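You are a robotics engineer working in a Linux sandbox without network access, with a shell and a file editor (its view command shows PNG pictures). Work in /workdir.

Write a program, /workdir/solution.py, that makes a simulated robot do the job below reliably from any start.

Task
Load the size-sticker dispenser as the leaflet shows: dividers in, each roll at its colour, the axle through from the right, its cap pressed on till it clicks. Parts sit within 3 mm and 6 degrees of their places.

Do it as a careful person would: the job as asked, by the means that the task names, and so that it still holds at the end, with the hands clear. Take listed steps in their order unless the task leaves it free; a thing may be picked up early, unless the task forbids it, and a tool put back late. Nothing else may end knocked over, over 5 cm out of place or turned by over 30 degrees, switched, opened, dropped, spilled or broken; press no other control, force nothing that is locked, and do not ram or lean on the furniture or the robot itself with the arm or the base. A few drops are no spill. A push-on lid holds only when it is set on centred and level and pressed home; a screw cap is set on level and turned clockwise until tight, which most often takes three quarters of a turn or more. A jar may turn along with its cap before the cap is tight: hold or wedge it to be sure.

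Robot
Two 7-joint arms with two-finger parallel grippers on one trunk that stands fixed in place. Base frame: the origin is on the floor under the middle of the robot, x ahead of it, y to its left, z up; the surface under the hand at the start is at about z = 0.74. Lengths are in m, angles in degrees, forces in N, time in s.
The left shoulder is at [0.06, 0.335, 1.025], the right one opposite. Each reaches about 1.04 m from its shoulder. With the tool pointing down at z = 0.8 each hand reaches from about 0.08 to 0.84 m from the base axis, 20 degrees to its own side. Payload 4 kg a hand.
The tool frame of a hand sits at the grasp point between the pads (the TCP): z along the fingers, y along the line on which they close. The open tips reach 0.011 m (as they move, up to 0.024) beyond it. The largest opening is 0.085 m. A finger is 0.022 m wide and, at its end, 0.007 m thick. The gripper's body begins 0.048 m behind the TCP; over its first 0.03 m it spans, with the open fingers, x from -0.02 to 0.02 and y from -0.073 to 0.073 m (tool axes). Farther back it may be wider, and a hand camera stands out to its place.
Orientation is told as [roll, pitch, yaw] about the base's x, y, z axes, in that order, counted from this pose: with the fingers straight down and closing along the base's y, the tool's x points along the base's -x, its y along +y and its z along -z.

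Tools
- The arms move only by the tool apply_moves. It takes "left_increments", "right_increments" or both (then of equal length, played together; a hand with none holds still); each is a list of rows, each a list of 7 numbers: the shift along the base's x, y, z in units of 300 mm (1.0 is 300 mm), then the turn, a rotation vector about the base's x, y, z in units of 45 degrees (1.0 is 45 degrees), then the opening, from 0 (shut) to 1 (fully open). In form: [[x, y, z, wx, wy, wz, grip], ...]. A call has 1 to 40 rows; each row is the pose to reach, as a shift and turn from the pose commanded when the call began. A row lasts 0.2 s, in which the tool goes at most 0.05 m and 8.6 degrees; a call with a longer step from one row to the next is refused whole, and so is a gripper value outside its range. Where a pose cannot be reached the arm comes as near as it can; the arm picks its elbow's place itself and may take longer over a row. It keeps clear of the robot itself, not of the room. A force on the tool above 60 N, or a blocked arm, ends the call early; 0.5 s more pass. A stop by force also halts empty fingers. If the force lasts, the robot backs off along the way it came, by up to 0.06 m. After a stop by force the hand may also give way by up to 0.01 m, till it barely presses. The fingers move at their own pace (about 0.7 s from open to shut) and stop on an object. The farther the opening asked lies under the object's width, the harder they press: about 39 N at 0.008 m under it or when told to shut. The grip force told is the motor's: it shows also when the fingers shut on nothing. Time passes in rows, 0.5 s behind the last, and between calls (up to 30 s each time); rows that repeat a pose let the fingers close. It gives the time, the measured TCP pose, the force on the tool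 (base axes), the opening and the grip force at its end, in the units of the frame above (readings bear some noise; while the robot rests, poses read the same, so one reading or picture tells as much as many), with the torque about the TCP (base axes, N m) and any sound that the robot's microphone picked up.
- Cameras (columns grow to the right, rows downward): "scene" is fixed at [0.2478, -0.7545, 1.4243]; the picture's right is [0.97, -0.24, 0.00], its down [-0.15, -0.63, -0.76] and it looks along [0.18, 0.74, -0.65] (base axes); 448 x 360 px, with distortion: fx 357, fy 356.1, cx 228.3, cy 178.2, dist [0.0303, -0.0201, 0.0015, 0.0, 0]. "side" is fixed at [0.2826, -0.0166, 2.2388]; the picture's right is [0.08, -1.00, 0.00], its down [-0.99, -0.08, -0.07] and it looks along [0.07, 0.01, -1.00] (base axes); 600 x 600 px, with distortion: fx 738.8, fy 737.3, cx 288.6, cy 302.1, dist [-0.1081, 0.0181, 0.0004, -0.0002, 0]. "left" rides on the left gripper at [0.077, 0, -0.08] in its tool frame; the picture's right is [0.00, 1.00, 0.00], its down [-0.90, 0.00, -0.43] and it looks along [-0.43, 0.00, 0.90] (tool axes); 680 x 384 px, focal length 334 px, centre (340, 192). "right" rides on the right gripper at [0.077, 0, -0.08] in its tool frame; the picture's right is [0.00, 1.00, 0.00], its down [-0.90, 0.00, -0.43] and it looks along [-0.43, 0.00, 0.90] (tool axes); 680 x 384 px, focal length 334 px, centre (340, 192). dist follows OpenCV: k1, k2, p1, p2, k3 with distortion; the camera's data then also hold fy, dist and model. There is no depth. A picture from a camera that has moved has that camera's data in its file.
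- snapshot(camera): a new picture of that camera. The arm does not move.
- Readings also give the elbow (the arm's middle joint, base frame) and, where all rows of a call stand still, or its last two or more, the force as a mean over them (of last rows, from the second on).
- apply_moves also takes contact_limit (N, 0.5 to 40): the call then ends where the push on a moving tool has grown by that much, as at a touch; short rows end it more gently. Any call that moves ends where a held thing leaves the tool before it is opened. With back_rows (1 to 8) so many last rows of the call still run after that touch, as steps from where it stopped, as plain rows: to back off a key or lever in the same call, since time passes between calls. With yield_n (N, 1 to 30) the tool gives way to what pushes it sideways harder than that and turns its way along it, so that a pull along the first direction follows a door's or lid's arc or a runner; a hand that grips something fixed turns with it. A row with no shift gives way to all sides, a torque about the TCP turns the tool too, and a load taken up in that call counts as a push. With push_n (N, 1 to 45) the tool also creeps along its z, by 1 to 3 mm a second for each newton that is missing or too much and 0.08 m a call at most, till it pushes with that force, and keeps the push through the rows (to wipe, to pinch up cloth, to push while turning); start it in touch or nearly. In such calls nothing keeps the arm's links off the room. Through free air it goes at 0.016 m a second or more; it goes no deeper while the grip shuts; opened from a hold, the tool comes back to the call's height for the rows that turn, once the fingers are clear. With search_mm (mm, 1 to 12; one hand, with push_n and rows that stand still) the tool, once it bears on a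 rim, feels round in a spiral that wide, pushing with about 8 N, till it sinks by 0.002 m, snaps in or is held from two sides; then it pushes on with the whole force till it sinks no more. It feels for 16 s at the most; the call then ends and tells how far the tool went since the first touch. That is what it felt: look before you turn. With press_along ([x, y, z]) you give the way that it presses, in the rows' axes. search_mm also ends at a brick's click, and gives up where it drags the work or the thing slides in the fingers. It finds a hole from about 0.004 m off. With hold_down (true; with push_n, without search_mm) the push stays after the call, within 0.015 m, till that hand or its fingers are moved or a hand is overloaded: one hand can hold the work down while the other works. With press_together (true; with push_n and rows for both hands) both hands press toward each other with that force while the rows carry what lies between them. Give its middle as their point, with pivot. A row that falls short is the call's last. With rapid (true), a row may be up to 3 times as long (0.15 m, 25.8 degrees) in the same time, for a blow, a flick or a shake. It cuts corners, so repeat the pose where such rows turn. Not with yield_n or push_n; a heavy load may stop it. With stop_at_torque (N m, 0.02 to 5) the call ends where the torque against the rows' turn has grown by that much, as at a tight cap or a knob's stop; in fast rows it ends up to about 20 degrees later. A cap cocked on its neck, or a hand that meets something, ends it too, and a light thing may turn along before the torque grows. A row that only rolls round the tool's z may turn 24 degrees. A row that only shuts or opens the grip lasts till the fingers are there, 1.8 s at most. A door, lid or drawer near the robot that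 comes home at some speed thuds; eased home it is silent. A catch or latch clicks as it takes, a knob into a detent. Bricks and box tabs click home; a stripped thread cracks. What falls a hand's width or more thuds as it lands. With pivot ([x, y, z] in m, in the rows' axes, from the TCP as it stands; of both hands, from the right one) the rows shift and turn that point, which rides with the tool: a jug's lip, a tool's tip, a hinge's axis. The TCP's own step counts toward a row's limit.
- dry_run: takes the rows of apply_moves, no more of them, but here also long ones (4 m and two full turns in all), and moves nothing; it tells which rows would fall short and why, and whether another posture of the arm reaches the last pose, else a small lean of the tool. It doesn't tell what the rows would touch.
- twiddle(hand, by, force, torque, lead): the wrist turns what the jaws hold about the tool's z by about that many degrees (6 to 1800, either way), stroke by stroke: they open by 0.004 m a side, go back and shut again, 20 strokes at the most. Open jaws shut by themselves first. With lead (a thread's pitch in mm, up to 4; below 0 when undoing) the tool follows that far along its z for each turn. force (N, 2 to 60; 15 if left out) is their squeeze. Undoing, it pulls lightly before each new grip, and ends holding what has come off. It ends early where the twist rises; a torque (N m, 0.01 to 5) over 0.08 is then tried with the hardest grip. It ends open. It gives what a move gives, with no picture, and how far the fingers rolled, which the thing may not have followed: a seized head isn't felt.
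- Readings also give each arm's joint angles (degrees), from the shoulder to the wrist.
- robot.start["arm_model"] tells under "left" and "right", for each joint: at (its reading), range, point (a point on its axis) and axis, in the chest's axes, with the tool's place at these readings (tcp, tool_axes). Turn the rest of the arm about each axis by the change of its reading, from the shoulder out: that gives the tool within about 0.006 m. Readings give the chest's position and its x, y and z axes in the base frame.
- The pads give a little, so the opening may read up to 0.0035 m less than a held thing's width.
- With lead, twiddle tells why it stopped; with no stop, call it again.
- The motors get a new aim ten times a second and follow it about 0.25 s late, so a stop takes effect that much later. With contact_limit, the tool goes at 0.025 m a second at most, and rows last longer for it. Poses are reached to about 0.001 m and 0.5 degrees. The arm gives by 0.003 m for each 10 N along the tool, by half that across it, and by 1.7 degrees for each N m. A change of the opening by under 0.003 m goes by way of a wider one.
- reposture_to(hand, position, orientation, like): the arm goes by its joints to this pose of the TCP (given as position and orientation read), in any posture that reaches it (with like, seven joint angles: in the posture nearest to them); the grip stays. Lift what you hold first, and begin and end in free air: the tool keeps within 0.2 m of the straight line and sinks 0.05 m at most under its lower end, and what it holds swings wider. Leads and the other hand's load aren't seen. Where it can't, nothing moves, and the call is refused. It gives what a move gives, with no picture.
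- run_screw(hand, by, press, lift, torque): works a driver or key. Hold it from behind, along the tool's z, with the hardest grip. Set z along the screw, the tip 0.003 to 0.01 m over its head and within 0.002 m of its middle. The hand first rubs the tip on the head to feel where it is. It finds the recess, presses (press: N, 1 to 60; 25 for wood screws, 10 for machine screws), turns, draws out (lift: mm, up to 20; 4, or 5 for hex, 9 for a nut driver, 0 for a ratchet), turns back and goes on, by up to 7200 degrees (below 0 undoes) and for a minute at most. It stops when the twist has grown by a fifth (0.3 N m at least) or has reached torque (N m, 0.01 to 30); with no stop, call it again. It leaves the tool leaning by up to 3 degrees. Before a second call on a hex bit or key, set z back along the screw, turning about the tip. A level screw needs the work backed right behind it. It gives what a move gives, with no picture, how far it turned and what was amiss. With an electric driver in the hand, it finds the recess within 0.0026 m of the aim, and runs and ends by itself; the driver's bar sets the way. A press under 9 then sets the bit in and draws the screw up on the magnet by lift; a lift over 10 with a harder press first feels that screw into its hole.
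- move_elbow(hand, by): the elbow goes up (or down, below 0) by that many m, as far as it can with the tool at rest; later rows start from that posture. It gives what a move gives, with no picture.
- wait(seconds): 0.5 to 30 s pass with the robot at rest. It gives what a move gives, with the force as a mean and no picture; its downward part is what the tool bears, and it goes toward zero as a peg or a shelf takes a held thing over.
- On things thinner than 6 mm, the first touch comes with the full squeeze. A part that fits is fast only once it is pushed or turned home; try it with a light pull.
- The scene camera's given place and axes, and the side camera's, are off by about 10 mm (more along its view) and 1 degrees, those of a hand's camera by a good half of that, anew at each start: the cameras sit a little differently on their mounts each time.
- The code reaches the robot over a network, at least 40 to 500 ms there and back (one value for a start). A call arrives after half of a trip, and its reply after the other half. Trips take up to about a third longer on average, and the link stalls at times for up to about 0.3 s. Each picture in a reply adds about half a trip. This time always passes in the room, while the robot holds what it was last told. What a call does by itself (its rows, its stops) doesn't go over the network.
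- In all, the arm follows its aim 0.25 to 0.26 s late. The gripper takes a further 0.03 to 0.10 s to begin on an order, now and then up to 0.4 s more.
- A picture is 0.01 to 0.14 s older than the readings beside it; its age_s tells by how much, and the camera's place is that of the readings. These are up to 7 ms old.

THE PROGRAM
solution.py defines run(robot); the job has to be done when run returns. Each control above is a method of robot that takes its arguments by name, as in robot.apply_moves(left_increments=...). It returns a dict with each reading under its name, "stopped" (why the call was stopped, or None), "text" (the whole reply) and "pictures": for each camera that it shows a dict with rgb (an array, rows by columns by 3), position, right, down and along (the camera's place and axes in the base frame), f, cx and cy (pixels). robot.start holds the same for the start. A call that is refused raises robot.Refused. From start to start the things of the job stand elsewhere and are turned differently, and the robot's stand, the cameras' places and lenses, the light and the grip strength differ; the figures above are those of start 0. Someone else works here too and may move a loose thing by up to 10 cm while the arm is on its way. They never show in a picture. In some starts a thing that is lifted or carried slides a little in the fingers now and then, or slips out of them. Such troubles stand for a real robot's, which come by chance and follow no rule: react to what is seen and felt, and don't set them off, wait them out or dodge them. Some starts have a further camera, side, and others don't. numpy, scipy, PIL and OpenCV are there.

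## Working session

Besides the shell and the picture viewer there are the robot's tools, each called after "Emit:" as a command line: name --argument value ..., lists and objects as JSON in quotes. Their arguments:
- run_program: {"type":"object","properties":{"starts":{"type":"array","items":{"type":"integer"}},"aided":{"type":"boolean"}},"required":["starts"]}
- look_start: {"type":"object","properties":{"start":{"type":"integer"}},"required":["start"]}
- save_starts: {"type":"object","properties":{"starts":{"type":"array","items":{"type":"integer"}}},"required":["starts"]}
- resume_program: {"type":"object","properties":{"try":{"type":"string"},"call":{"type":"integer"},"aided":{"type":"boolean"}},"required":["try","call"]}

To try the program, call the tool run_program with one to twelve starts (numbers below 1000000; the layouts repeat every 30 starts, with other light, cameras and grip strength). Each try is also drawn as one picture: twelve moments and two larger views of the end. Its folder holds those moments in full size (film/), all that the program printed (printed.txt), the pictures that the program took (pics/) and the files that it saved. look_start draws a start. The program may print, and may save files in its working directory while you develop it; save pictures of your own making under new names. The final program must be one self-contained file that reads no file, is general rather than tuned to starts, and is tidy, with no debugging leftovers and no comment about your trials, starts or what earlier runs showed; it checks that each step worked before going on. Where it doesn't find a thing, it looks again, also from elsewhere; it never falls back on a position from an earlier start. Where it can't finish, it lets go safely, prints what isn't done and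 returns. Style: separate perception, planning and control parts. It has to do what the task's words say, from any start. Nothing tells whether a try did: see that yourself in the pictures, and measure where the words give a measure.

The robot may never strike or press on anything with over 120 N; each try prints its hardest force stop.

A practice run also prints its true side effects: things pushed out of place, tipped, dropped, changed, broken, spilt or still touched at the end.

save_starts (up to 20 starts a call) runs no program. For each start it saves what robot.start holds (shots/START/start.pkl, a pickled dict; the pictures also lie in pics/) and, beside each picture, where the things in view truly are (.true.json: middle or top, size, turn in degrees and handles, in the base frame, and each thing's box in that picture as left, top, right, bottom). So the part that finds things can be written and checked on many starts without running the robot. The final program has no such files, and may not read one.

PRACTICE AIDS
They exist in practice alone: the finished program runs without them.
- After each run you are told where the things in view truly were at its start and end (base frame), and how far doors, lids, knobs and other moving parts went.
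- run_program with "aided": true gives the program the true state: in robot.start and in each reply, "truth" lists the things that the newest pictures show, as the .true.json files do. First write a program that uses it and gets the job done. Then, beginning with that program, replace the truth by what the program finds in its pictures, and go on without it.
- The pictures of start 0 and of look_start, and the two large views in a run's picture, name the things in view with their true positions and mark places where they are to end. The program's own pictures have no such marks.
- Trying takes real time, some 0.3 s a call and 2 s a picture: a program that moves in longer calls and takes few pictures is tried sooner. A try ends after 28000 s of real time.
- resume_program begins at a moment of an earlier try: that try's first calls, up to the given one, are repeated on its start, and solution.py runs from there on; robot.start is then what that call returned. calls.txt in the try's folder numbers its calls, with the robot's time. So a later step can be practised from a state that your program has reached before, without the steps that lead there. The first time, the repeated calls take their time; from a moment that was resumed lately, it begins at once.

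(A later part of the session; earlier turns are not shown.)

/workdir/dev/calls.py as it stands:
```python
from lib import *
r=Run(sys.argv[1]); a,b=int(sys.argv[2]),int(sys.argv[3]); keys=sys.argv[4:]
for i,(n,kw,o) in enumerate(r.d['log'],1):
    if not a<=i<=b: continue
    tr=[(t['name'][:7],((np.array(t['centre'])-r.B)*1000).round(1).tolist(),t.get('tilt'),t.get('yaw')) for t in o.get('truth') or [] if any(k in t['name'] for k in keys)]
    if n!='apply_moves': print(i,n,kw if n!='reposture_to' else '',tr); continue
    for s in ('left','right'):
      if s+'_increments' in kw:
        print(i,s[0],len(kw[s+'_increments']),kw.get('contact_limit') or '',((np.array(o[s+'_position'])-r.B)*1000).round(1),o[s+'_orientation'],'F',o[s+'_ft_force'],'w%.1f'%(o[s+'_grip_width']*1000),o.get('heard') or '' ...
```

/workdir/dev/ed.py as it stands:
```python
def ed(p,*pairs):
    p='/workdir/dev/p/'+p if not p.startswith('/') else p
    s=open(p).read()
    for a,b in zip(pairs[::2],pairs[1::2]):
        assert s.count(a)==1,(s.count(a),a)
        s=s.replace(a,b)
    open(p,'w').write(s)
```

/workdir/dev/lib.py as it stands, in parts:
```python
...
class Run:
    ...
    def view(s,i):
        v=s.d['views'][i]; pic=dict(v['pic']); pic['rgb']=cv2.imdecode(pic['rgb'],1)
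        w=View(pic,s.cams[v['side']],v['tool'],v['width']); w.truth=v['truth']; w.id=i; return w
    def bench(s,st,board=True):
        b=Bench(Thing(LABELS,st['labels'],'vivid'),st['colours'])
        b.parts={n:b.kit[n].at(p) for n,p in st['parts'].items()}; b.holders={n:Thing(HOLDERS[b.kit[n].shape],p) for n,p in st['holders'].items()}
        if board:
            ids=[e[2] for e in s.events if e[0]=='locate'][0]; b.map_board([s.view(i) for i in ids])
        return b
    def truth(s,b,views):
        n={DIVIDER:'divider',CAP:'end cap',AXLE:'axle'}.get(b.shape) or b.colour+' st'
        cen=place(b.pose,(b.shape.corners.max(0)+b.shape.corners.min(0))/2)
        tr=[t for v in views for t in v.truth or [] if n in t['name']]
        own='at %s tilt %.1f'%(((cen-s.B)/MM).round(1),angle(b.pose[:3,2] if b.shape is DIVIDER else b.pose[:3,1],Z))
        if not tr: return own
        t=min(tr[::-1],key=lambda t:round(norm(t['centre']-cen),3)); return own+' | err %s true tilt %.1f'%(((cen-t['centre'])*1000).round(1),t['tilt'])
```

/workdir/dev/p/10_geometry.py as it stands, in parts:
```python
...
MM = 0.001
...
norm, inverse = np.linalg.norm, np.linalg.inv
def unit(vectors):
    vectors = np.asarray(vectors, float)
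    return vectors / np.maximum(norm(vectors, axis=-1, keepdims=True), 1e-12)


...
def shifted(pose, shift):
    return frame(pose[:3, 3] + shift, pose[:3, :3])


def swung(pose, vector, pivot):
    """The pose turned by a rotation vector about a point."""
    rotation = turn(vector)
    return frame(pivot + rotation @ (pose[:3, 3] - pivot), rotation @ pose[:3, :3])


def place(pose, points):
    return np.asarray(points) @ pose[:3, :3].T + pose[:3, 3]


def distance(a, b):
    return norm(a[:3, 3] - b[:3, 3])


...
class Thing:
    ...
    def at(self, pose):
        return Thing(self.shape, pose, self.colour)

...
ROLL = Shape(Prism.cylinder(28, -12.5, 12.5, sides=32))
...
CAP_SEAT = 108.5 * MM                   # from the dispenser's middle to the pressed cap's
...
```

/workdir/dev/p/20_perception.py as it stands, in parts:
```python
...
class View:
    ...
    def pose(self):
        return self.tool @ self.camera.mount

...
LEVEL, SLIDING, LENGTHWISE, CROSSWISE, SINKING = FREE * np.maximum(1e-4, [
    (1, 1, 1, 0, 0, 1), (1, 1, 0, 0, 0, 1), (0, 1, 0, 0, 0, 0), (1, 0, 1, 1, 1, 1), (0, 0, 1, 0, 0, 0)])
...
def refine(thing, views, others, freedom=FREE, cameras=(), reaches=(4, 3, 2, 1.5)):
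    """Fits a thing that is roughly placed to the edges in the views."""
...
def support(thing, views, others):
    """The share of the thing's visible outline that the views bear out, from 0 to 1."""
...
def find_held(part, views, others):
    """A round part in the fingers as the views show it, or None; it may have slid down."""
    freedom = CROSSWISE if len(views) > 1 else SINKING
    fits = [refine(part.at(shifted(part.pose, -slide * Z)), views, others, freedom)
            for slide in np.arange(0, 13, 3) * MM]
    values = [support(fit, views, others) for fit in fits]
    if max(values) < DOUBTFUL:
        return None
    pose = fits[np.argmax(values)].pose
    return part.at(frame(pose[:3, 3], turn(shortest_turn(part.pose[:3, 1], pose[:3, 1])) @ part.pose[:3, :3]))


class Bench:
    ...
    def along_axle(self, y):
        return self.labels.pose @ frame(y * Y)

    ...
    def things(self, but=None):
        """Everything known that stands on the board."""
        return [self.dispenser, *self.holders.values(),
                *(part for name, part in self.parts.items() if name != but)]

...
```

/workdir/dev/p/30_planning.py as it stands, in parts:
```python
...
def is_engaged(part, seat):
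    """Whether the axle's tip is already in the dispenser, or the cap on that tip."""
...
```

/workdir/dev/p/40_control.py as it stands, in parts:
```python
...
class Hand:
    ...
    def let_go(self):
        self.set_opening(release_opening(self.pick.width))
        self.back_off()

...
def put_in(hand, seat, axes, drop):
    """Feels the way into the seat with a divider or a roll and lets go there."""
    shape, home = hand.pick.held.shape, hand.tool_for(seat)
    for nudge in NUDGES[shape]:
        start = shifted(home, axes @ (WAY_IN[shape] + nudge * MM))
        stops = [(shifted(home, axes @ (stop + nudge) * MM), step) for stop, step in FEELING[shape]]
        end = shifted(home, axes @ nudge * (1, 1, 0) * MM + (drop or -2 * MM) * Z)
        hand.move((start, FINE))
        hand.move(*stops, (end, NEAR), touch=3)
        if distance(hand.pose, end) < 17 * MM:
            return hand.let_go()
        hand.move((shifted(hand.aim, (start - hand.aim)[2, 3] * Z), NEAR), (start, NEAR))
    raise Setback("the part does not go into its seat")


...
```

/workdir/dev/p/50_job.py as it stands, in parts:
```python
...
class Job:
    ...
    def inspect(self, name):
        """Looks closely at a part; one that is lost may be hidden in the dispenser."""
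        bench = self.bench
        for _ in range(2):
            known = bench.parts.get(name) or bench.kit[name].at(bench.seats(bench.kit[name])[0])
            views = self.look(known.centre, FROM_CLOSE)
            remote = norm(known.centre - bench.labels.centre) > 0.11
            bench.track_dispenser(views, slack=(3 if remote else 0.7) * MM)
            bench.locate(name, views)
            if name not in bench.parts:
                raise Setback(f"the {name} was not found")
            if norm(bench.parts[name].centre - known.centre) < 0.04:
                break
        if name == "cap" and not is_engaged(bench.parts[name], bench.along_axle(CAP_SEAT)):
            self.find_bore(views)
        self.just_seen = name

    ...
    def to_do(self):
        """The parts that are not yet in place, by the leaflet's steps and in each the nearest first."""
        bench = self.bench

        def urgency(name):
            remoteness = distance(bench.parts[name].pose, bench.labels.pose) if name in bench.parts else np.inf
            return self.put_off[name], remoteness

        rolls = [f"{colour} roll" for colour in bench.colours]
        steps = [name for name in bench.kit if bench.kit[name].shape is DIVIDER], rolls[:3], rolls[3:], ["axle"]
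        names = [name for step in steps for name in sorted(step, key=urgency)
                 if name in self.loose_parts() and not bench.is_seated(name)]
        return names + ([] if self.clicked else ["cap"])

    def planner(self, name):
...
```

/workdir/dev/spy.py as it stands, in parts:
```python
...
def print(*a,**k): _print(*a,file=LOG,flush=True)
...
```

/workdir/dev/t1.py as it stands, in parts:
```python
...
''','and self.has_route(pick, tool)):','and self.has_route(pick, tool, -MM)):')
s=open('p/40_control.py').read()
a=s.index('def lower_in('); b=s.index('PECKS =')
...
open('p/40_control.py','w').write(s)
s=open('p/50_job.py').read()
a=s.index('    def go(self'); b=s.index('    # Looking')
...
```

Emit:
run_program --starts '[120,122,134,147]' --aided true

```text
start 120: the program ran to its end; ended at 1247 s after 510 calls; force stops 0; side effects: none; picture: runs/030_start120/film.png
truly, at the start (base frame, m): red sticker roll middle [0.49, 0.21, 0.777], turned 0.0 degrees; yellow sticker roll middle [0.49, -0.4, 0.777], turned 0.0 degrees; green sticker roll middle [0.49, -0.26, 0.777], turned 0.0 degrees; blue sticker roll middle [0.49, 0.28, 0.777], turned 0.0 degrees; purple sticker roll middle [0.49, -0.33, 0.777], turned 0.0 degrees; orange sticker roll middle [0.49, 0.14, 0.777], turned 0.0 degrees; divider middle [0.33, 0.3, 0.788], turned -90.0 degrees; divider middle [0.33, 0.26, 0.788], turned -90.0 degrees; divider middle [0.33, 0.22, 0.788], turned -90.0 degrees; divider middle [0.33, 0.18, 0.788], turned -90.0 degrees; divider middle [0.33, 0.14, 0.788], turned -90.0 degrees; axle middle [0.329, -0.315, 0.767], turned 180.0 degrees; end cap middle [0.291, 0.0, 0.76], turned 0.0 degrees; sticker dispenser middle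 [0.431, -0.06, 0.779], turned -90.0 degrees; sticker kit board middle [0.39, -0.06, 0.755], turned -90.0 degrees; red heater lead middle [0.54, 0.52, 0.743]
truly, at the end (base frame, m): red sticker roll middle [0.44, 0.021, 0.788], turned 180.0 degrees; yellow sticker roll middle [0.44, -0.011, 0.788], turned 180.0 degrees; green sticker roll middle [0.44, -0.045, 0.788], turned -179.0 degrees; blue sticker roll middle [0.44, -0.076, 0.788], turned -179.0 degrees; purple sticker roll middle [0.44, -0.108, 0.788], turned 179.0 degrees; orange sticker roll middle [0.44, -0.14, 0.788], turned 180.0 degrees; divider middle [0.44, 0.004, 0.796], turned -90.0 degrees; divider middle [0.441, -0.028, 0.796], turned -90.0 degrees; divider middle [0.44, -0.06, 0.796], turned -90.0 degrees; divider middle [0.44, -0.092, 0.796], turned -90.0 degrees; divider middle [0.44, -0.124, 0.796], turned -90.0 degrees; axle middle [0.441, -0.063, 0.787], turned -180.0 degrees; end cap middle [0.441, 0.05, 0.787], turned 0.0 degrees; red heater lead middle [0.54, 0.52, 0.743]; white probe lead middle [0.54, 0.619, 0.743]; red heater lead middle [0.54, 0.72, 0.743]
Setback: the part left the fingers.
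TEST drop yellow roll at [144.4  96.4  60.6]
Setback: the part left the fingers.
TEST drop cap at [-27.9 128.5  24.2]
Setback: the part left the fingers.
The dispenser is loaded.

start 122: the program ran to its end; ended at 1595 s after 625 calls; force stops 0; side effects: none; picture: runs/030_start122/film.png
truly, at the start (base frame, m): red sticker roll middle [0.59, 0.11, 0.777], turned 0.0 degrees; yellow sticker roll middle [0.59, -0.5, 0.777], turned 0.0 degrees; green sticker roll middle [0.59, -0.36, 0.777], turned 0.0 degrees; blue sticker roll middle [0.59, 0.18, 0.777], turned 0.0 degrees; purple sticker roll middle [0.59, -0.43, 0.777], turned 0.0 degrees; orange sticker roll middle [0.59, 0.04, 0.777], turned 0.0 degrees; divider middle [0.43, 0.2, 0.788], turned -90.0 degrees; divider middle [0.43, 0.16, 0.788], turned -90.0 degrees; divider middle [0.43, 0.12, 0.788], turned -90.0 degrees; divider middle [0.43, 0.08, 0.788], turned -90.0 degrees; divider middle [0.43, 0.04, 0.788], turned -90.0 degrees; axle middle [0.429, -0.415, 0.767], turned -180.0 degrees; end cap middle [0.391, -0.1, 0.76], turned 0.0 degrees; sticker dispenser middle [0.531, -0.16, 0.779], turned -90.0 degrees; sticker kit board middle [0.49, -0.16, 0.755], turned -90.0 degrees; dispenser leaflet middle [0.774, -0.16, 0.873], turned -90.0 degrees
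truly, at the end (base frame, m): red sticker roll middle [0.54, -0.079, 0.788], turned 180.0 degrees; yellow sticker roll middle [0.54, -0.111, 0.788], turned 0.0 degrees; green sticker roll middle [0.54, -0.143, 0.788], turned 0.0 degrees; blue sticker roll middle [0.54, -0.176, 0.788], turned -180.0 degrees; purple sticker roll middle [0.54, -0.209, 0.788], turned 180.0 degrees; orange sticker roll middle [0.54, -0.241, 0.788], turned -180.0 degrees; divider middle [0.541, -0.096, 0.796], turned -90.0 degrees; divider middle [0.539, -0.128, 0.796], turned -90.0 degrees; divider middle [0.539, -0.16, 0.796], turned -90.0 degrees; divider middle [0.539, -0.192, 0.796], turned -90.0 degrees; divider middle [0.541, -0.224, 0.796], turned -90.0 degrees; axle middle [0.54, -0.163, 0.787], turned 180.0 degrees; end cap middle [0.54, -0.05, 0.787], turned 0.0 degrees; white probe lead middle [0.64, 0.52, 0.743]; red heater lead middle [0.64, 0.62, 0.743]
TEST drop yellow roll at [103.6  48.   71. ]
Setback: the part left the fingers.
Setback: the part does not go into its seat.
TEST drop cap at [-72.2  86.9  24. ]
Setback: the part left the fingers.
The dispenser is loaded.

start 134: the program ran to its end; ended at 1209 s after 428 calls; force stops 0; side effects: none; picture: runs/030_start134/film.png
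truly, at the start (base frame, m): red sticker roll middle [0.54, 0.21, 0.777], turned 0.0 degrees; yellow sticker roll middle [0.54, -0.4, 0.777], turned 0.0 degrees; green sticker roll middle [0.54, -0.26, 0.777], turned 0.0 degrees; blue sticker roll middle [0.54, 0.28, 0.777], turned 0.0 degrees; purple sticker roll middle [0.54, -0.33, 0.777], turned 0.0 degrees; orange sticker roll middle [0.54, 0.14, 0.777], turned 0.0 degrees; divider middle [0.38, 0.3, 0.788], turned -90.0 degrees; divider middle [0.38, 0.26, 0.788], turned -90.0 degrees; divider middle [0.38, 0.22, 0.788], turned -90.0 degrees; divider middle [0.38, 0.18, 0.788], turned -90.0 degrees; divider middle [0.38, 0.14, 0.788], turned -90.0 degrees; axle middle [0.379, -0.315, 0.767], turned -180.0 degrees; end cap middle [0.341, 0.0, 0.76], turned 0.0 degrees; sticker dispenser middle [0.481, -0.06, 0.779], turned -90.0 degrees; sticker kit board middle [0.44, -0.06, 0.755], turned -90.0 degrees; dispenser leaflet middle [0.762, -0.053, 0.873], turned -93.0 degrees
truly, at the end (base frame, m): red sticker roll middle [0.49, 0.019, 0.788], turned -180.0 degrees; yellow sticker roll middle [0.49, -0.01, 0.788], turned -180.0 degrees; green sticker roll middle [0.49, -0.045, 0.788], turned 0.0 degrees; blue sticker roll middle [0.49, -0.076, 0.788], turned 0.0 degrees; purple sticker roll middle [0.49, -0.108, 0.788], turned -1.0 degrees; orange sticker roll middle [0.49, -0.139, 0.788], turned 180.0 degrees; divider middle [0.49, 0.004, 0.796], turned -90.0 degrees; divider middle [0.491, -0.028, 0.796], turned -90.0 degrees; divider middle [0.491, -0.06, 0.796], turned -90.0 degrees; divider middle [0.491, -0.092, 0.796], turned -90.0 degrees; divider middle [0.491, -0.124, 0.796], turned -90.0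 degrees; axle middle [0.49, -0.063, 0.787], turned 180.0 degrees; end cap middle [0.49, 0.05, 0.787], turned 0.0 degrees; red heater lead middle [0.59, 0.52, 0.743]; white probe lead middle [0.59, 0.62, 0.743]
TEST drop purple roll at [ 49.9 -48.   61.4]
Setback: the part left the fingers.
TEST drop cap at [-48.8 112.5  30.2]
Setback: the part left the fingers.
The dispenser is loaded.

start 147: the program ran to its end; ended at 1308 s after 526 calls; force stops 0; side effects: none; picture: runs/030_start147/film.png
truly, at the start (base frame, m): red sticker roll middle [0.49, 0.11, 0.777], turned 0.0 degrees; yellow sticker roll middle [0.49, -0.5, 0.777], turned 0.0 degrees; green sticker roll middle [0.49, -0.36, 0.777], turned 0.0 degrees; blue sticker roll middle [0.49, 0.18, 0.777], turned 0.0 degrees; purple sticker roll middle [0.49, -0.43, 0.777], turned 0.0 degrees; orange sticker roll middle [0.49, 0.04, 0.777], turned 0.0 degrees; divider middle [0.33, 0.2, 0.788], turned -90.0 degrees; divider middle [0.33, 0.16, 0.788], turned -90.0 degrees; divider middle [0.33, 0.12, 0.788], turned -90.0 degrees; divider middle [0.33, 0.08, 0.788], turned -90.0 degrees; divider middle [0.33, 0.04, 0.788], turned -90.0 degrees; axle middle [0.329, -0.415, 0.767], turned 180.0 degrees; end cap middle [0.291, -0.1, 0.76], turned 0.0 degrees; sticker dispenser middle [0.431, -0.16, 0.779], turned -90.0 degrees; red heater lead middle [0.54, 0.42, 0.743]; dispenser leaflet middle [0.687, -0.124, 0.873], turned -86.0 degrees
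truly, at the end (base frame, m): red sticker roll middle [0.44, -0.08, 0.788], turned 0.0 degrees; yellow sticker roll middle [0.44, -0.112, 0.788], turned -180.0 degrees; green sticker roll middle [0.44, -0.144, 0.788], turned -180.0 degrees; blue sticker roll middle [0.44, -0.175, 0.788], turned 180.0 degrees; purple sticker roll middle [0.44, -0.208, 0.788], turned -180.0 degrees; orange sticker roll middle [0.44, -0.241, 0.788], turned 180.0 degrees; divider middle [0.44, -0.096, 0.796], turned -90.0 degrees; divider middle [0.44, -0.128, 0.796], turned -90.0 degrees; divider middle [0.44, -0.16, 0.796], turned -90.0 degrees; divider middle [0.441, -0.192, 0.796], turned -90.0 degrees; divider middle [0.44, -0.224, 0.796], turned -90.0 degrees; axle middle [0.44, -0.163, 0.787], turned -180.0 degrees; end cap middle [0.439, -0.051, 0.787], turned 1.0 degrees; white probe lead middle [0.54, 0.519, 0.743]; red heater lead middle [0.54, 0.62, 0.743]; red heater lead middle [0.54, 0.42, 0.743]
Setback: the part left the fingers.
TEST drop red roll at [141.7  84.   72.6]
Setback: the part left the fingers.
TEST drop orange roll at [  4.4 132.   48.1]
Setback: the part left the fingers.
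The dispenser is loaded.
```

```bash
cd /workdir/dev && python3 sm.py '030_*' | cut -c1-160 | uniq | awk '{k=$0; gsub(/[0-9]+/,"",k); c[k]++; if (c[k]<=8) print}'
```

```text
===== 030_start120 [510 1247s] end
  ( divider 5: [102 238s] PLAN left w4 o22 yaw 180 lean 0 cost 0.46 -> [50. 0. 38.] yaw 180 lean 0 drop 0.0 0.3s
  TEST drop divider 5 at [-45.6 256.2 62.4]
  Setback: the part left the fingers.
  ( yellow roll: [254 604s] PLAN right w56 o77 yaw -90 lean 0 cost 0.29 -> [50. 48. 38.] yaw -90 lean 0 drop 0.009
  TEST drop yellow roll at [144.4 96.4 60.6]
  Setback: the part left the fingers.
  [281 681s] locate yellow roll v75-81 0.40 LOST 7.0s
  [302 740s] locate yellow roll v89-91 0.64 at [144.9 95. 28.9] tilt 90.1 yaw -0.8 | err [ 0.8 -0.1 1.7] true tilt 90.0 
  yellow roll: [302 740s] PLAN left w25 o45 yaw 179 lean 0 cost 1.55 -> [ 78. 136.1 28. ] yaw 180 lean 0 drop None 1.5s
  [423 1050s] held v119 [ 0.37 -0. -0.26] turn [ 0.44 -0. -0.14] sup 0.69 at [ 49.4 -230.1 38.1] tilt 89.7 yaw -0.1 | err [ 0.4 -0.2 -0.1] true tilt 90.
  ( cap: [446 1113s] PLAN left w22 o46 yaw 90 lean 0 cost 0.29 -> [ 50. 108.5 38. ] yaw 90 lean 0 drop 0.0 0.3s
  TEST drop cap at [-27.9 128.5 24.2]
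  Setback: the part left the fingers.
  [491 1209s] held v139 [-0. 0. -0.22] turn [ 0. 0. -0.] sup 0.63 at [ 49.2 143.2 38.6] tilt 90.2 yaw 0.2 | err [0.1 0.2 0.4] true tilt 88.0 yaw -7.0
   [495] ! snap ['heard: snap']
===== 030_start122 [625 1595s] end
  [179 444s] touch right short [65.5 0. 24.5] [ 1.4 -1.4 -0.5]
  [182 450s] touch right short [65.9 -1.2 25.2] [ 0.8 0.7 -0.1]
  [185 455s] touch right short [65.3 -0.6 24.3] [ 1.4 0.2 -0.9]
  [188 464s] touch right short [58.4 -1. 32.9] [-0.1 -0.4 -0.2]
  [191 470s] touch right short [64.3 -0.1 33.5] [ 1.5 0.4 -0.6]
  [194 477s] touch right short [61.4 0.5 32.9] [ 1.2 0. -1.3]
  ( green roll: [171 417s] PLAN right w56 o77 yaw -90 lean 0 cost 0.27 -> [50. 16. 38.] yaw -90 lean 0 drop 0.0090
  Setback: the part does not go into its seat.
  TEST drop green roll at [ 76.1 129.8 62. ]
  [223 542s] locate green roll v60-62 0.77 at [ 74. 157.7 15.2] tilt 7.3 yaw 149.7 | err [-0. -0.1 0.6] true tilt 6.0 
  green roll: [223 542s] PLAN right w56 o77 yaw -91 lean 24 cost 1.05 -> [ 10.1 171.8 28. ] yaw 150 lean 60 drop None 2.7s
  ( yellow roll: [289 718s] PLAN right w56 o77 yaw -90 lean 0 cost 0.32 -> [50. 48. 38.] yaw -90 lean 0 drop 0.009
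  Setback: the part left the fingers.
  ( yellow roll: [322 822s] PLAN right w56 o77 yaw -90 lean 0 cost 0.17 -> [50. 48. 38.] yaw -90 lean 0 drop 0.009
  TEST drop yellow roll at [103.6 48. 71. ]
  Setback: the part left the fingers.
  yellow roll: [356 904s] PLAN right w25 o45 yaw 177 lean 15 cost 1.93 -> [138.1 -20.2 28. ] yaw 90 lean 0 drop None 1.3s
  blue roll: [445 1128s] PLAN right w56 o77 yaw -90 lean 15 cost 1.70 -> [ 50. -16. 38.] yaw -90 lean 0 drop 0.0 1.2s
  [454 1172s] touch right short [37.8 -0.8 35.7] [-0.5 -0.3 0.4]
  [457 1179s] touch right short [64.9 -0.2 35.1] [ 1.3 -0.3 0.3]
  [460 1191s] touch right short [ 0.6 0.7 17.7] [-0.3 0.2 1.5]
  [464 1208s] touch right short [ 0.6 -0.7 18.4] [-0.5 0.8 -0.9]
  [467 1218s] touch right short [62.3 -0.6 44.5] [ 1.9 -0.9 1. ]
  [470 1226s] touch right short [58.7 -0.5 43.9] [0.4 0.7 0.3]
  Setback: the part does not go into its seat.
  [473 1235s] touch right short [ 0.1 -0.4 19.9] [ 0.1 -0.4 -0.3]
  [534 1370s] held v135 [-0.53 -0. 1.17] turn [ 0.6 -0. -0.08] sup 0.81 at [ 48.6 -231.2 40. ] tilt 89.8 yaw -0.1 | err [-0.4 0. 0.4] true tilt 90.0 yaw
  ( cap: [559 1436s] PLAN left w22 o46 yaw 90 lean 0 cost 0.64 -> [ 50.1 108.5 38. ] yaw 90 lean 0 drop 0.0 0.4s
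  TEST drop cap at [-72.2 86.9 24. ]
  Setback: the part left the fingers.
  [605 1554s] held v156 [-0. 0. -0.19] turn [0. 0. 0.] sup 0.64 at [ 50.1 144.6 38.7] tilt 90.2 yaw 0.1 | err [ 0. -0.3 -0.9] true tilt 90.0 yaw 0.0
   [610] ! snap ['heard: snap']
===== 030_start134 [428 1209s] end
  ( purple roll: [269 762s] PLAN right w56 o77 yaw -90 lean 0 cost 0.23 -> [ 49.9 -48. 38. ] yaw -90 lean 0 drop 0
  TEST drop purple roll at [ 49.9 -48. 61.4]
  Setback: the part left the fingers.
  [329 928s] locate axle v90-92 0.70 at [ -60.7 -254.5 15.9] tilt 90.4 yaw -0.0 | err [ 0.2 0.5 -1.9] true tilt 90.0 
  [339 959s] held v93 [-0. -0. 0.3] turn [0.4 0. 0.07] sup 0.63 at [ 50.4 -231.1 38.9] tilt 89.8 yaw 0.1 | err [ 0.3 -0.1 -0.8] true tilt 90.0 yaw -179.
  ( cap: [362 1029s] PLAN left w22 o46 yaw 90 lean 1 cost 0.26 -> [ 50.2 108.5 38. ] yaw 90 lean 0 drop 0.0 0.4s
  TEST drop cap at [-48.8 112.5 30.2]
  Setback: the part left the fingers.
  [409 1163s] held v114 [ 0. 0. -0.78] turn [ 0. -0. -0.] sup 0.63 at [ 51.5 142.7 35.6] tilt 90.1 yaw -0.3 | err [ 0.5 0.7 -1.1] true tilt 90.0 yaw -3.
   [413] ! snap ['heard: snap']
===== 030_start147 [526 1308s] end
  ( divider 4: [147 342s] PLAN left w4 o22 yaw 180 lean 0 cost 0.46 -> [50. 64. 38.] yaw -180 lean 0 drop 0.0 0.3s
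  TEST drop divider 4 at [-48. 156.9 62.4]
  ( green roll: [201 463s] PLAN right w56 o77 yaw -90 lean 0 cost 0.33 -> [50. 16. 38.] yaw -90 lean 0 drop 0.0090
  TEST drop green roll at [144.9 -12.9 53.6]
  green roll: [235 549s] PLAN left w25 o45 yaw -0 lean 0 cost 1.98 -> [-82.1 -20.1 28. ] yaw -0 lean 0 drop None 1.2s
  ( red roll: [277 670s] PLAN left w56 o77 yaw 90 lean 0 cost 0.22 -> [50. 80. 38.] yaw 90 lean 0 drop 0.009000000
  TEST drop red roll at [141.7 84. 72.6]
  ( orange roll: [356 874s] PLAN right w56 o77 yaw -90 lean 0 cost 0.24 -> [ 50. -80. 38.] yaw -90 lean 0 drop 0.0
  TEST drop orange roll at [ 4.4 132. 48.1]
  [469 1170s] held v132 [ 0.43 -0. 0.67] turn [ 0.22 0. -0.5 ] sup 0.68 at [ 49.2 -231.8 39.1] tilt 89.6 yaw -0.4 | err [0.3 0.3 0.1] true tilt 90.0 yaw
  [473 1197s] touch right short [ 0.1 -14.4 -0.6] [0.2 0.3 0. ]
  [487 1218s] locate axle v134-136 0.66 at [50.1 -3.9 36.1] tilt 90.6 yaw 0.4 | err [ 0.2 0.2 -1.8] true tilt 90.0 SEATED
  [507 1269s] held v141 [ 0. 0. -0.56] turn [ 0. 0. -0.] sup 0.60 at [ 49.2 142.7 37.5] tilt 90.1 yaw 0.2 | err [ 0.2 -0.2 -0.4] true tilt 91.0 yaw 13.0
   [511] ! snap ['heard: snap']
```

```bash
cd /workdir/dev && python3 calls.py 030_start122 173 200 green | cut -c1-190 | sed 's/ (right hand): TOUCH; the commande.* \[(/ T [(/'; echo; grep -B3 -A3 "^\[445 1128s\] PLAN" ../runs/030_start122/log.txt | cut -c1-170;  python3 calls.py 030_start122 447 476 blue | cut -c1-220| sed 's/ (right hand): TOUCH; the commande.* \[(/ T [(/'
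```

```text
173 r 1  [ 100.6 -199.9   88.6] [-0.1, 0.1, -90.2] F [0.4, -0.4, -0.4] w77.3   [('green s', [100.1, -200.2, 27.6], 90, 0.0)]
174 r 16 4 [ 100.4 -199.8   28.9] [-0.1, 0.1, -90.2] F [0.6, -0.1, -0.2] w76.7   [('green s', [100.1, -200.2, 27.6], 90, 0.0)]
175 r 1  [ 100.7 -200.1   29.1] [-0.1, 0.1, -90.2] F [0.4, -0.2, -0.1] w55.8   [('green s', [101.1, -200.2, 27.6], 90, -9.0)]
176 r 3 10 [ 100.4 -198.8   43.8] [-0.1, 0.1, -90.2] F [-0.2, -0.1, -0.5] w55.8   [('green s', [100.1, -198.2, 42.6], 90, -10.0)]
177 r 17 6 [145.4  16.2  72.2] [-0.1, 0.1, -90.2] F [-0.1, -0.3, 0.4] w56.4   [('green s', [145.1, 19.8, 52.6], 73, -108.0)]
178 r 1  [145.4  16.2  72.5] [-0.1, 0.1, -90.2] F [0.0, -0.7, -0.5] w56.4   [('green s', [145.1, 19.8, 53.6], 73, -108.0)]
179 r 40 3 [115.6  16.   72.6] [-0.1, 0.1, -90.2] F [1.4, -1.4, -0.5] w56.4  row 11 T [('green s', [115.1, 19.8, 53.6], 73, -108.0)]
180 r 7  [144.3  16.9  71.4] [-0.2, 0.1, -90.2] F [-1.4, 0.8, -1.1] w56.4   [('green s', [144.1, 20.8, 52.6], 73, -108.0)]
181 r 1  [145.3  16.9  72.7] [0.3, -0.2, -89.7] F [0.3, 0.2, -1.7] w56.4   [('green s', [145.1, 20.8, 53.6], 72, -106.0)]
182 r 40 3 [116.   15.8  73.3] [0.3, -0.2, -89.7] F [0.8, 0.7, -0.1] w56.4  row 11 T [('green s', [116.1, 19.8, 53.6], 72, -106.0)]
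183 r 7  [144.6  16.3  72.5] [0.2, -0.2, -89.7] F [-0.9, -0.3, -0.8] w56.4   [('green s', [144.1, 19.8, 53.6], 72, -106.0)]
184 r 2  [144.9  14.9  72.4] [0.2, 0.3, -90.2] F [0.0, 0.9, -0.6] w56.4   [('green s', [145.1, 18.8, 52.6], 73, -107.0)]
185 r 40 3 [115.4  14.4  72.4] [0.2, 0.2, -90.2] F [1.4, 0.2, -0.9] w56.4  row 10 T [('green s', [115.1, 18.8, 53.6], 73, -107.0)]
186 r 7  [144.7  14.8  71.7] [0.2, 0.2, -90.2] F [0.4, 0.2, -0.5] w56.4   [('green s', [145.1, 18.8, 52.6], 73, -107.0)]
187 r 6  [146.   16.2  80.6] [0.0, -0.2, -90.2] F [-0.4, -0.2, -0.7] w56.4   [('green s', [146.1, 19.8, 61.6], 72, -107.0)]
188 r 40 3 [108.5  15.   81. ] [0.0, 0.2, -89.8] F [-0.1, -0.4, -0.2] w56.4  row 19 T [('green s', [108.1, 18.8, 61.6], 73, -107.0)]
189 r 9  [145.6  15.7  79.9] [-0.1, 0.2, -89.8] F [0.5, -0.4, 0.0] w56.4   [('green s', [145.1, 19.8, 60.6], 73, -107.0)]
190 r 2  [145.9  17.5  80.4] [0.0, 0.2, -89.9] F [0.0, 0.2, -0.1] w56.4   [('green s', [146.1, 21.8, 60.6], 73, -107.0)]
191 r 40 3 [114.4  17.9  81.6] [0.6, -0.1, -90.5] F [1.5, 0.4, -0.6] w56.4  row 12 T [('green s', [114.1, 21.8, 62.6], 72, -106.0)]
192 r 8  [144.7  17.   79.8] [-0.2, -0.2, -90.5] F [-0.1, 0.4, -0.1] w56.4   [('green s', [144.1, 20.8, 60.6], 72, -108.0)]
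193 r 3  [144.5  13.8  81. ] [0.2, 0.2, -89.9] F [0.3, -0.3, 0.0] w56.4   [('green s', [144.1, 17.8, 61.6], 73, -107.0)]
194 r 40 3 [111.5  14.5  81. ] [0.2, -0.2, -90.0] F [1.2, 0.0, -1.3] w56.4  row 15 T [('green s', [111.1, 17.8, 61.6], 72, -106.0)]
195 r 8  [145.1  14.8  80.3] [0.2, -0.2, -90.0] F [0.2, -0.4, -0.1] w56.4   [('green s', [145.1, 18.8, 60.6], 72, -106.0)]
196 r 13 6 [ 76.7 129.7  63.7] [0.3, -0.2, -90.0] F [-0.8, 0.1, -0.4] w56.4   [('green s', [76.1, 133.8, 44.6], 72, -106.0)]
197 r 1  [ 76.5 129.8  63.5] [0.2, -0.2, -90.0] F [0.2, 0.1, -0.5] w62.7   [('green s', [74.1, 157.8, 14.6], 6, -92.0)]
198 r 1  [ 76.5 129.9  63.5] [0.2, -0.2, -90.0] F [0.9, 0.3, 0.7] w66.8   [('green s', [74.1, 157.8, 14.6], 6, -92.0)]
199 r 6  [ 76.2 130.2 123.1] [0.2, -0.2, -90.0] F [0.3, -0.4, 0.0] w66.8   [('green s', [74.1, 157.8, 14.6], 6, -92.0)]
200 r 20  [-161.6 -389.8  301.4] [-0.2, 0.0, -179.8] F [-0.1, 0.4, 0.4] w66.8   [('green s', [74.1, 157.8, 14.6], 6, -92.0)]

[436 1106s]   locate purple roll v113-115 0.75 at [ 50.4 -48.6  38.6] tilt 91.7 yaw 180.0 | err [0.3 0.5 0.1] true tilt 90.0 yaw -180.0 SEATED 0.1s
[441 1116s]   reposture left twisted [ 68.   28.6  55.3 126.2 -65.2  12.4  39.2] [ 28.07  21.24   0.   124.34  69.8   15.49 -93.17] [0.33 0.55 1.05]
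[445 1128s]   locate blue roll v116-118 0.86 at [ 99.9 340.   28.1] tilt 90.6 yaw -179.8 | err [-0.2  0.2  0.6] true tilt 90.0 yaw 0.0  0.1s
[445 1128s] PLAN right w56 o77 yaw -90 lean 15 cost 1.70 -> [ 50. -16.  38.] yaw -90 lean 0 drop 0.0 1.2s
[450 1146s]     grip 56.1 miss [-0.99 -0.48 -0.15] F [0.  0.5 1. ]
[454 1172s]     touch right short [37.8 -0.8 35.7] [-0.5 -0.3  0.4]
[457 1179s]     touch right short [64.9 -0.2 35.1] [ 1.3 -0.3  0.3]
447 r 24  [ 82.6 340.9  97.8] [15.1, 0.8, -89.9] F [-0.2, 0.4, 0.7] w85.2   [('blue st', [100.1, 339.8, 27.6], 90, 0.0)]
448 r 1  [ 82.3 339.1  95.8] [14.9, 0.7, -90.0] F [-0.4, 0.2, 0.3] w77.4   [('blue st', [100.1, 339.8, 27.6], 90, 0.0)]
449 r 16 4 [ 96.9 338.7  37.8] [14.9, 0.7, -90.0] F [0.4, 0.1, -0.3] w77.4   [('blue st', [100.1, 339.8, 27.6], 90, 0.0)]
450 r 1  [ 96.2 339.4  38.2] [14.9, 0.6, -90.0] F [0.0, 0.5, 1.0] w56.1   [('blue st', [99.1, 340.8, 27.6], 90, 174.0)]
451 r 3 10 [ 97.8 339.5  52.9] [14.9, 0.7, -90.0] F [-0.2, 0.7, -0.8] w56.1   [('blue st', [100.1, 340.8, 42.6], 90, 171.0)]
452 r 24 6 [145.5 -18.4  80.6] [0.0, 0.0, -89.9] F [-0.1, 0.0, -0.5] w54.4   [('blue st', [145.1, -15.2, 55.6], 89, -176.0)]
453 r 1  [145.4 -18.3  80.6] [0.0, 0.0, -89.9] F [1.1, -0.2, -0.1] w54.4   [('blue st', [145.1, -15.2, 55.6], 89, -176.0)]
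454 r 40 3 [ 87.8 -18.   81.8] [0.0, 0.0, -89.9] F [-0.5, -0.3, 0.4] w54.4  row 29 T [('blue st', [88.1, -15.2, 56.6], 89, -176.0)]
455 r 13  [144.1 -17.5  80.2] [-0.1, 0.0, -89.9] F [0.0, 0.3, 0.9] w54.4   [('blue st', [144.1, -14.2, 55.6], 89, -176.0)]
456 r 1  [144.9 -16.7  81.8] [0.0, 0.0, -89.9] F [-0.9, -0.3, -0.8] w54.4   [('blue st', [145.1, -14.2, 56.6], 89, -176.0)]
457 r 40 3 [114.9 -16.4  81.2] [0.0, -0.1, -90.4] F [1.3, -0.3, 0.3] w54.4  row 12 T [('blue st', [115.1, -13.2, 56.6], 89, -176.0)]
458 r 8  [144.6 -17.2  80.6] [0.0, 0.0, -90.4] F [0.9, 0.4, -0.4] w54.4   [('blue st', [144.1, -14.2, 55.6], 89, -177.0)]
459 r 2  [144.8 -18.6  80.8] [0.0, -0.1, -89.9] F [-0.4, 0.0, -0.2] w54.4   [('blue st', [145.1, -16.2, 55.6], 89, -176.0)]
460 r 40 3 [ 50.6 -17.5  63.8] [0.0, -0.1, -89.9] F [-0.3, 0.2, 1.5] w54.4  row 40 T [('blue st', [50.1, -14.2, 38.6], 89, -176.0)]
461 r 24  [144.5 -18.4  80.5] [-0.1, -0.1, -89.9] F [0.3, 0.3, -0.4] w54.4   [('blue st', [144.1, -15.2, 55.6], 89, -176.0)]
462 r 6  [144.5 -17.1  89.6] [0.0, -0.1, -89.9] F [0.0, -0.6, 0.4] w54.4   [('blue st', [144.1, -14.2, 64.6], 89, -176.0)]
463 r 40 3 [ 50.8 -18.3  66. ] [0.0, -0.1, -89.9] F [-1.8, -0.5, 0.3] w54.4   [('blue st', [51.1, -15.2, 40.6], 89, -176.0)]
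464 r 4 3 [ 50.6 -17.9  64.5] [0.0, -0.1, -89.9] F [-0.5, 0.8, -0.9] w54.4  row 2 T [('blue st', [50.1, -15.2, 39.6], 89, -176.0)]
465 r 25  [145.2 -16.7  87.1] [0.0, -0.1, -90.3] F [-0.3, 0.1, -0.9] w54.4   [('blue st', [145.1, -14.2, 61.6], 89, -177.0)]
466 r 2  [145.2 -15.4  88.6] [0.0, -0.1, -89.8] F [0.6, 0.1, 0.2] w54.4   [('blue st', [145.1, -13.2, 63.6], 89, -176.0)]
467 r 40 3 [112.3 -15.8  90.6] [0.2, 0.0, -89.9] F [1.9, -0.9, 1.0] w54.4  row 16 T [('blue st', [112.1, -13.2, 65.6], 89, -176.0)]
468 r 8  [145.6 -15.8  90.3] [0.0, 0.0, -89.8] F [1.3, 0.9, 0.0] w54.4   [('blue st', [145.1, -13.2, 65.6], 89, -176.0)]
469 r 3  [144.1 -19.1  88.8] [0.1, -0.1, -90.3] F [0.0, -0.6, 0.0] w54.4   [('blue st', [144.1, -16.2, 63.6], 89, -177.0)]
470 r 40 3 [108.7 -19.7  90. ] [-0.1, 0.4, -89.9] F [0.4, 0.7, 0.3] w54.4  row 19 T [('blue st', [108.1, -16.2, 64.6], 90, -179.0)]
471 r 9  [144.5 -18.6  89.9] [-0.1, 0.4, -89.9] F [-0.4, 0.2, -1.0] w54.4   [('blue st', [144.1, -15.2, 64.6], 90, -179.0)]
472 r 16 6 [137.3 -20.8  53.4] [-0.2, -0.2, -179.7] F [0.3, -0.5, -0.1] w54.4   [('blue st', [140.1, -21.2, 28.6], 89, 95.0)]
473 r 15 2 [137.  -20.6  53. ] [-0.2, -0.2, -179.7] F [0.1, -0.4, -0.3] w54.4  row 3 T [('blue st', [140.1, -20.2, 27.6], 89, 94.0)]
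474 r 1  [137.  -20.6  53. ] [-0.2, -0.2, 179.8] F [-0.2, 0.6, -0.5] w66.3   [('blue st', [139.1, -23.2, 27.6], 90, 90.0)]
475 r 6  [136.6 -20.6 114.2] [0.2, -0.2, 179.9] F [-0.5, -0.2, -0.3] w66.3   [('blue st', [139.1, -23.2, 27.6], 90, 90.0)]
476 r 18  [-38.6 358.3 279.1] [0.0, 19.8, -179.9] F [-0.1, 0.3, 0.3] w66.3   [('blue st', [139.1, -23.2, 27.6], 90, 90.0)]
```

```bash
cd /workdir/dev && python3 - <<'E'
from ed import ed
ed('40_control.py','''        if distance(hand.pose, end) < 17 * MM:
            return hand.let_go()
''','''        short = hand.pose[:3, 3] - end[:3, 3]
        if norm(short[:2]) < 5 * MM and (shape is ROLL or short[2] < 17 * MM):
            return hand.let_go()
''')
ed('20_perception.py','''    """A round part in the fingers as the views show it, or None; it may have slid down."""
    freedom = CROSSWISE if len(views) > 1 else SINKING
    fits = [refine(part.at(shifted(part.pose, -slide * Z)), views, others, freedom)
            for slide in np.arange(0, 13, 3) * MM]
    values''','''    """The axle or cap in the fingers as the views show it, or None; it may have slid or sagged."""
    freedom, sags = (CROSSWISE, np.arange(0, 12, 1.5)) if len(views) > 1 else (SINKING, [0])
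    across = unit(np.cross(Z, part.pose[:3, 1]))
    tries = [part.at(shifted(swung(part.pose, sag * across, part.pose[:3, 3]), -slide * Z))
             for sag in sags for slide in np.arange(0, 13, 3) * MM]
    tries.sort(key=lambda guess: -support(guess, views, others))
    fits = [refine(guess, views, others, freedom) for guess in [part] + tries[:4]]
    values''')
ed('50_job.py','''        return names + ([] if self.clicked else ["cap"])
''','''        return names + ([] if self.clicked and self.is_capped() else ["cap"])

    def is_capped(self):
        cap = self.bench.parts.get("cap")
        return cap is not None and is_engaged(cap, self.bench.along_axle(CAP_SEAT))
''','''        if name == "cap" and not is_engaged(bench.parts[name], bench.along_axle(CAP_SEAT)):
''','''        if name == "cap" and not self.is_capped():
            self.clicked = False
''')
E
cat > t_h.py <<'E'
from lib import *
for d in sorted(glob.glob('/workdir/runs/0[23][0689]_*')):
    if int(d.split('/')[-1][:3])<26: continue
    r=Run(d.split('/')[-1])
    for e in r.events:
        if e[0]=='held':
            b=r.bench(e[3],board=False); vs=[r.view(i) for i in e[2]]; part=b.kit[e[1][0]].at(e[1][1]); t=time.time()
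            if e[1][0] not in('axle','cap'): continue
            f=find_held(part,vs,b.things()); t=time.time()-t; out=''
            if e[1][0]=='axle':   # pretend that it sagged by 7 degrees and slid 5 mm
                g=find_held(part.at(shifted(swung(part.pose,7*X,part.pose[:3,3]),5*MM*Z)),vs,b.things())
                out='sag: '+('None' if g is None else '%s'%((place(g.pose,0.21*Y)-place(f.pose,0.21*Y))/MM))
            print(d[-12:],e[1][0],'None' if f is None else r.truth(f,vs),'%.1fs'%t,out)
E
python3 t_h.py | cut -c1-170
```

```text
/026_start10 axle at [  49.7 -231.1   37.3] tilt 90.4 | err [-0.3 -0.2 -0.3] true tilt 90.0 0.2s sag: None
/026_start10 cap at [ 48.1 145.5  37.5] tilt 89.9 | err [ 0.1  0.4 -0.1] true tilt 90.0 0.2s 
/026_start31 axle at [  51.4 -230.2   37.9] tilt 90.3 | err [ 0.4  0.  -0. ] true tilt 90.0 0.8s sag: [ 0.49 -0.01  1.62]
/026_start31 cap at [ 49.6 143.3  38. ] tilt 90.4 | err [-0.4 -0.5  1.1] true tilt 91.0 0.2s 
/026_start42 axle at [  50.4 -230.2   36.9] tilt 90.2 | err [-0.6 -0.1  0.3] true tilt 90.0 0.2s sag: None
/026_start42 cap at [ 50.6 144.1  38.9] tilt 90.3 | err [-0.3  0.2 -0.7] true tilt 91.0 0.2s 
/026_start44 axle at [  52.5 -231.1   39.3] tilt 89.7 | err [ 0.4  0.1 -0.4] true tilt 90.0 0.7s sag: [0.02 0.01 0.  ]
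/026_start44 cap at [ 51.3 144.4  38.7] tilt 89.9 | err [ 0.2 -0.4 -0. ] true tilt 90.0 0.2s 
/026_start61 axle at [  51.3 -230.1   36.3] tilt 89.7 | err [ 0.4 -0.  -0.7] true tilt 90.0 0.8s sag: [-0.03 -0.01  0.05]
/026_start61 cap at [ 50.  143.6  38.3] tilt 90.0 | err [ 0.1 -1.3  0.3] true tilt 89.0 0.1s 
/026_start66 axle at [  49.6 -230.7   38.6] tilt 89.6 | err [-0.4 -0.6  0.8] true tilt 90.0 0.8s sag: [ 0.18 -0.    0.19]
/026_start66 cap at [ 49.9 143.6  36.9] tilt 90.2 | err [-0.1 -0.2  0. ] true tilt 89.0 0.2s 
/026_start72 axle at [  50.3 -229.8   39.6] tilt 90.0 | err [ 0.3 -0.7  1.5] true tilt 90.0 0.2s sag: None
/026_start72 cap at [ 49.9 144.6  39. ] tilt 89.8 | err [-0.1 -0.3 -0.1] true tilt 90.0 0.2s 
/026_start90 axle at [  51.2 -229.6   37.3] tilt 90.0 | err [ 0.  -0.4 -0.3] true tilt 90.0 0.6s sag: [ 0.   -0.02 -0.  ]
/026_start90 cap at [ 48.7 142.6  39.6] tilt 90.1 | err [ 0.6 -0.3  0.1] true tilt 91.0 0.2s 
s/028_start0 axle at [  50.1 -230.6   38.5] tilt 89.0 | err [ 0.1 -0.5 -0.3] true tilt 89.0 0.7s sag: [ 0.   -0.02  0.09]
s/028_start0 cap at [ 50.2 144.1  37.5] tilt 90.1 | err [ 0.1  0.2 -0.3] true tilt 91.0 0.2s 
s/028_start1 axle at [  50.2 -230.8   37.9] tilt 90.3 | err [ 0.1  0.1 -0.3] true tilt 90.0 0.7s sag: [ 0.09 -0.   -0.2 ]
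s/028_start1 cap at [ 50.1 143.9  34.8] tilt 90.2 | err [-0.  -0.1 -1.3] true tilt 91.0 0.2s 
/028_start12 axle at [  51.7 -231.    37.8] tilt 89.4 | err [-0.4 -0.9 -0.5] true tilt 90.0 0.8s sag: [-0.02 -0.    0.15]
/028_start12 cap at [ 47.8 143.7  38.9] tilt 90.4 | err [-0.3 -0.2 -0.3] true tilt 91.0 0.2s 
/028_start14 axle at [  49.5 -231.4   41. ] tilt 89.6 | err [ 0.4 -0.2  1.2] true tilt 90.0 0.5s sag: [-0.01  0.    0.06]
/028_start14 cap at [ 49.4 141.4  39.2] tilt 90.3 | err [ 0.3 -0.4  0.3] true tilt 90.0 0.1s 
029_start121 axle at [  49.  -230.8   39. ] tilt 89.3 | err [ 0.1 -0.6 -0.7] true tilt 89.0 0.5s sag: [-0.05 -0.03 -0.09]
029_start121 cap at [ 47.8 143.4  38.8] tilt 90.1 | err [-0.2  0.6 -0.9] true tilt 90.0 0.1s 
029_start129 axle at [  50.6 -230.7   37.7] tilt 89.7 | err [-0.3  0.4 -0.3] true tilt 90.0 0.7s sag: [-0.03 -0.01  0.02]
029_start129 cap at [ 50.3 143.8  36.6] tilt 89.9 | err [ 0.4 -0.1 -0.4] true tilt 91.0 0.1s 
029_start143 axle at [  49.5 -231.8   38.4] tilt 89.6 | err [-0.5  0.3  0. ] true tilt 90.0 0.5s sag: [-0.   -0.   -0.02]
029_start143 cap at [ 51.1 143.5  36.7] tilt 89.9 | err [ 0.  -0.3 -0.7] true tilt 89.0 0.1s 
030_start120 axle at [  49.4 -230.1   38.1] tilt 89.7 | err [ 0.4 -0.2 -0.1] true tilt 90.0 0.6s sag: [-0.01 -0.02  0.  ]
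030_start120 cap at [ 49.2 143.2  38.6] tilt 90.2 | err [0.1 0.2 0.4] true tilt 88.0 0.1s 
030_start122 axle at [  48.6 -231.2   40. ] tilt 89.8 | err [-0.4  0.   0.4] true tilt 90.0 0.9s sag: [ 0.01 -0.03 -0.01]
030_start122 cap at [ 50.1 144.6  38.7] tilt 90.2 | err [ 0.  -0.3 -0.9] true tilt 90.0 0.2s 
030_start134 axle at [  50.4 -231.1   38.9] tilt 89.8 | err [ 0.3 -0.1 -0.8] true tilt 90.0 0.7s sag: [-0.02 -0.    0.06]
030_start134 cap at [ 51.5 142.7  35.6] tilt 90.1 | err [ 0.5  0.7 -1.1] true tilt 90.0 0.2s 
030_start147 axle at [  49.2 -231.8   39.1] tilt 89.6 | err [0.3 0.3 0.1] true tilt 90.0 0.7s sag: [-0.01 -0.01 -0.01]
030_start147 cap at [ 49.2 142.7  37.5] tilt 90.1 | err [ 0.2 -0.2 -0.4] true tilt 91.0 0.2s 
```

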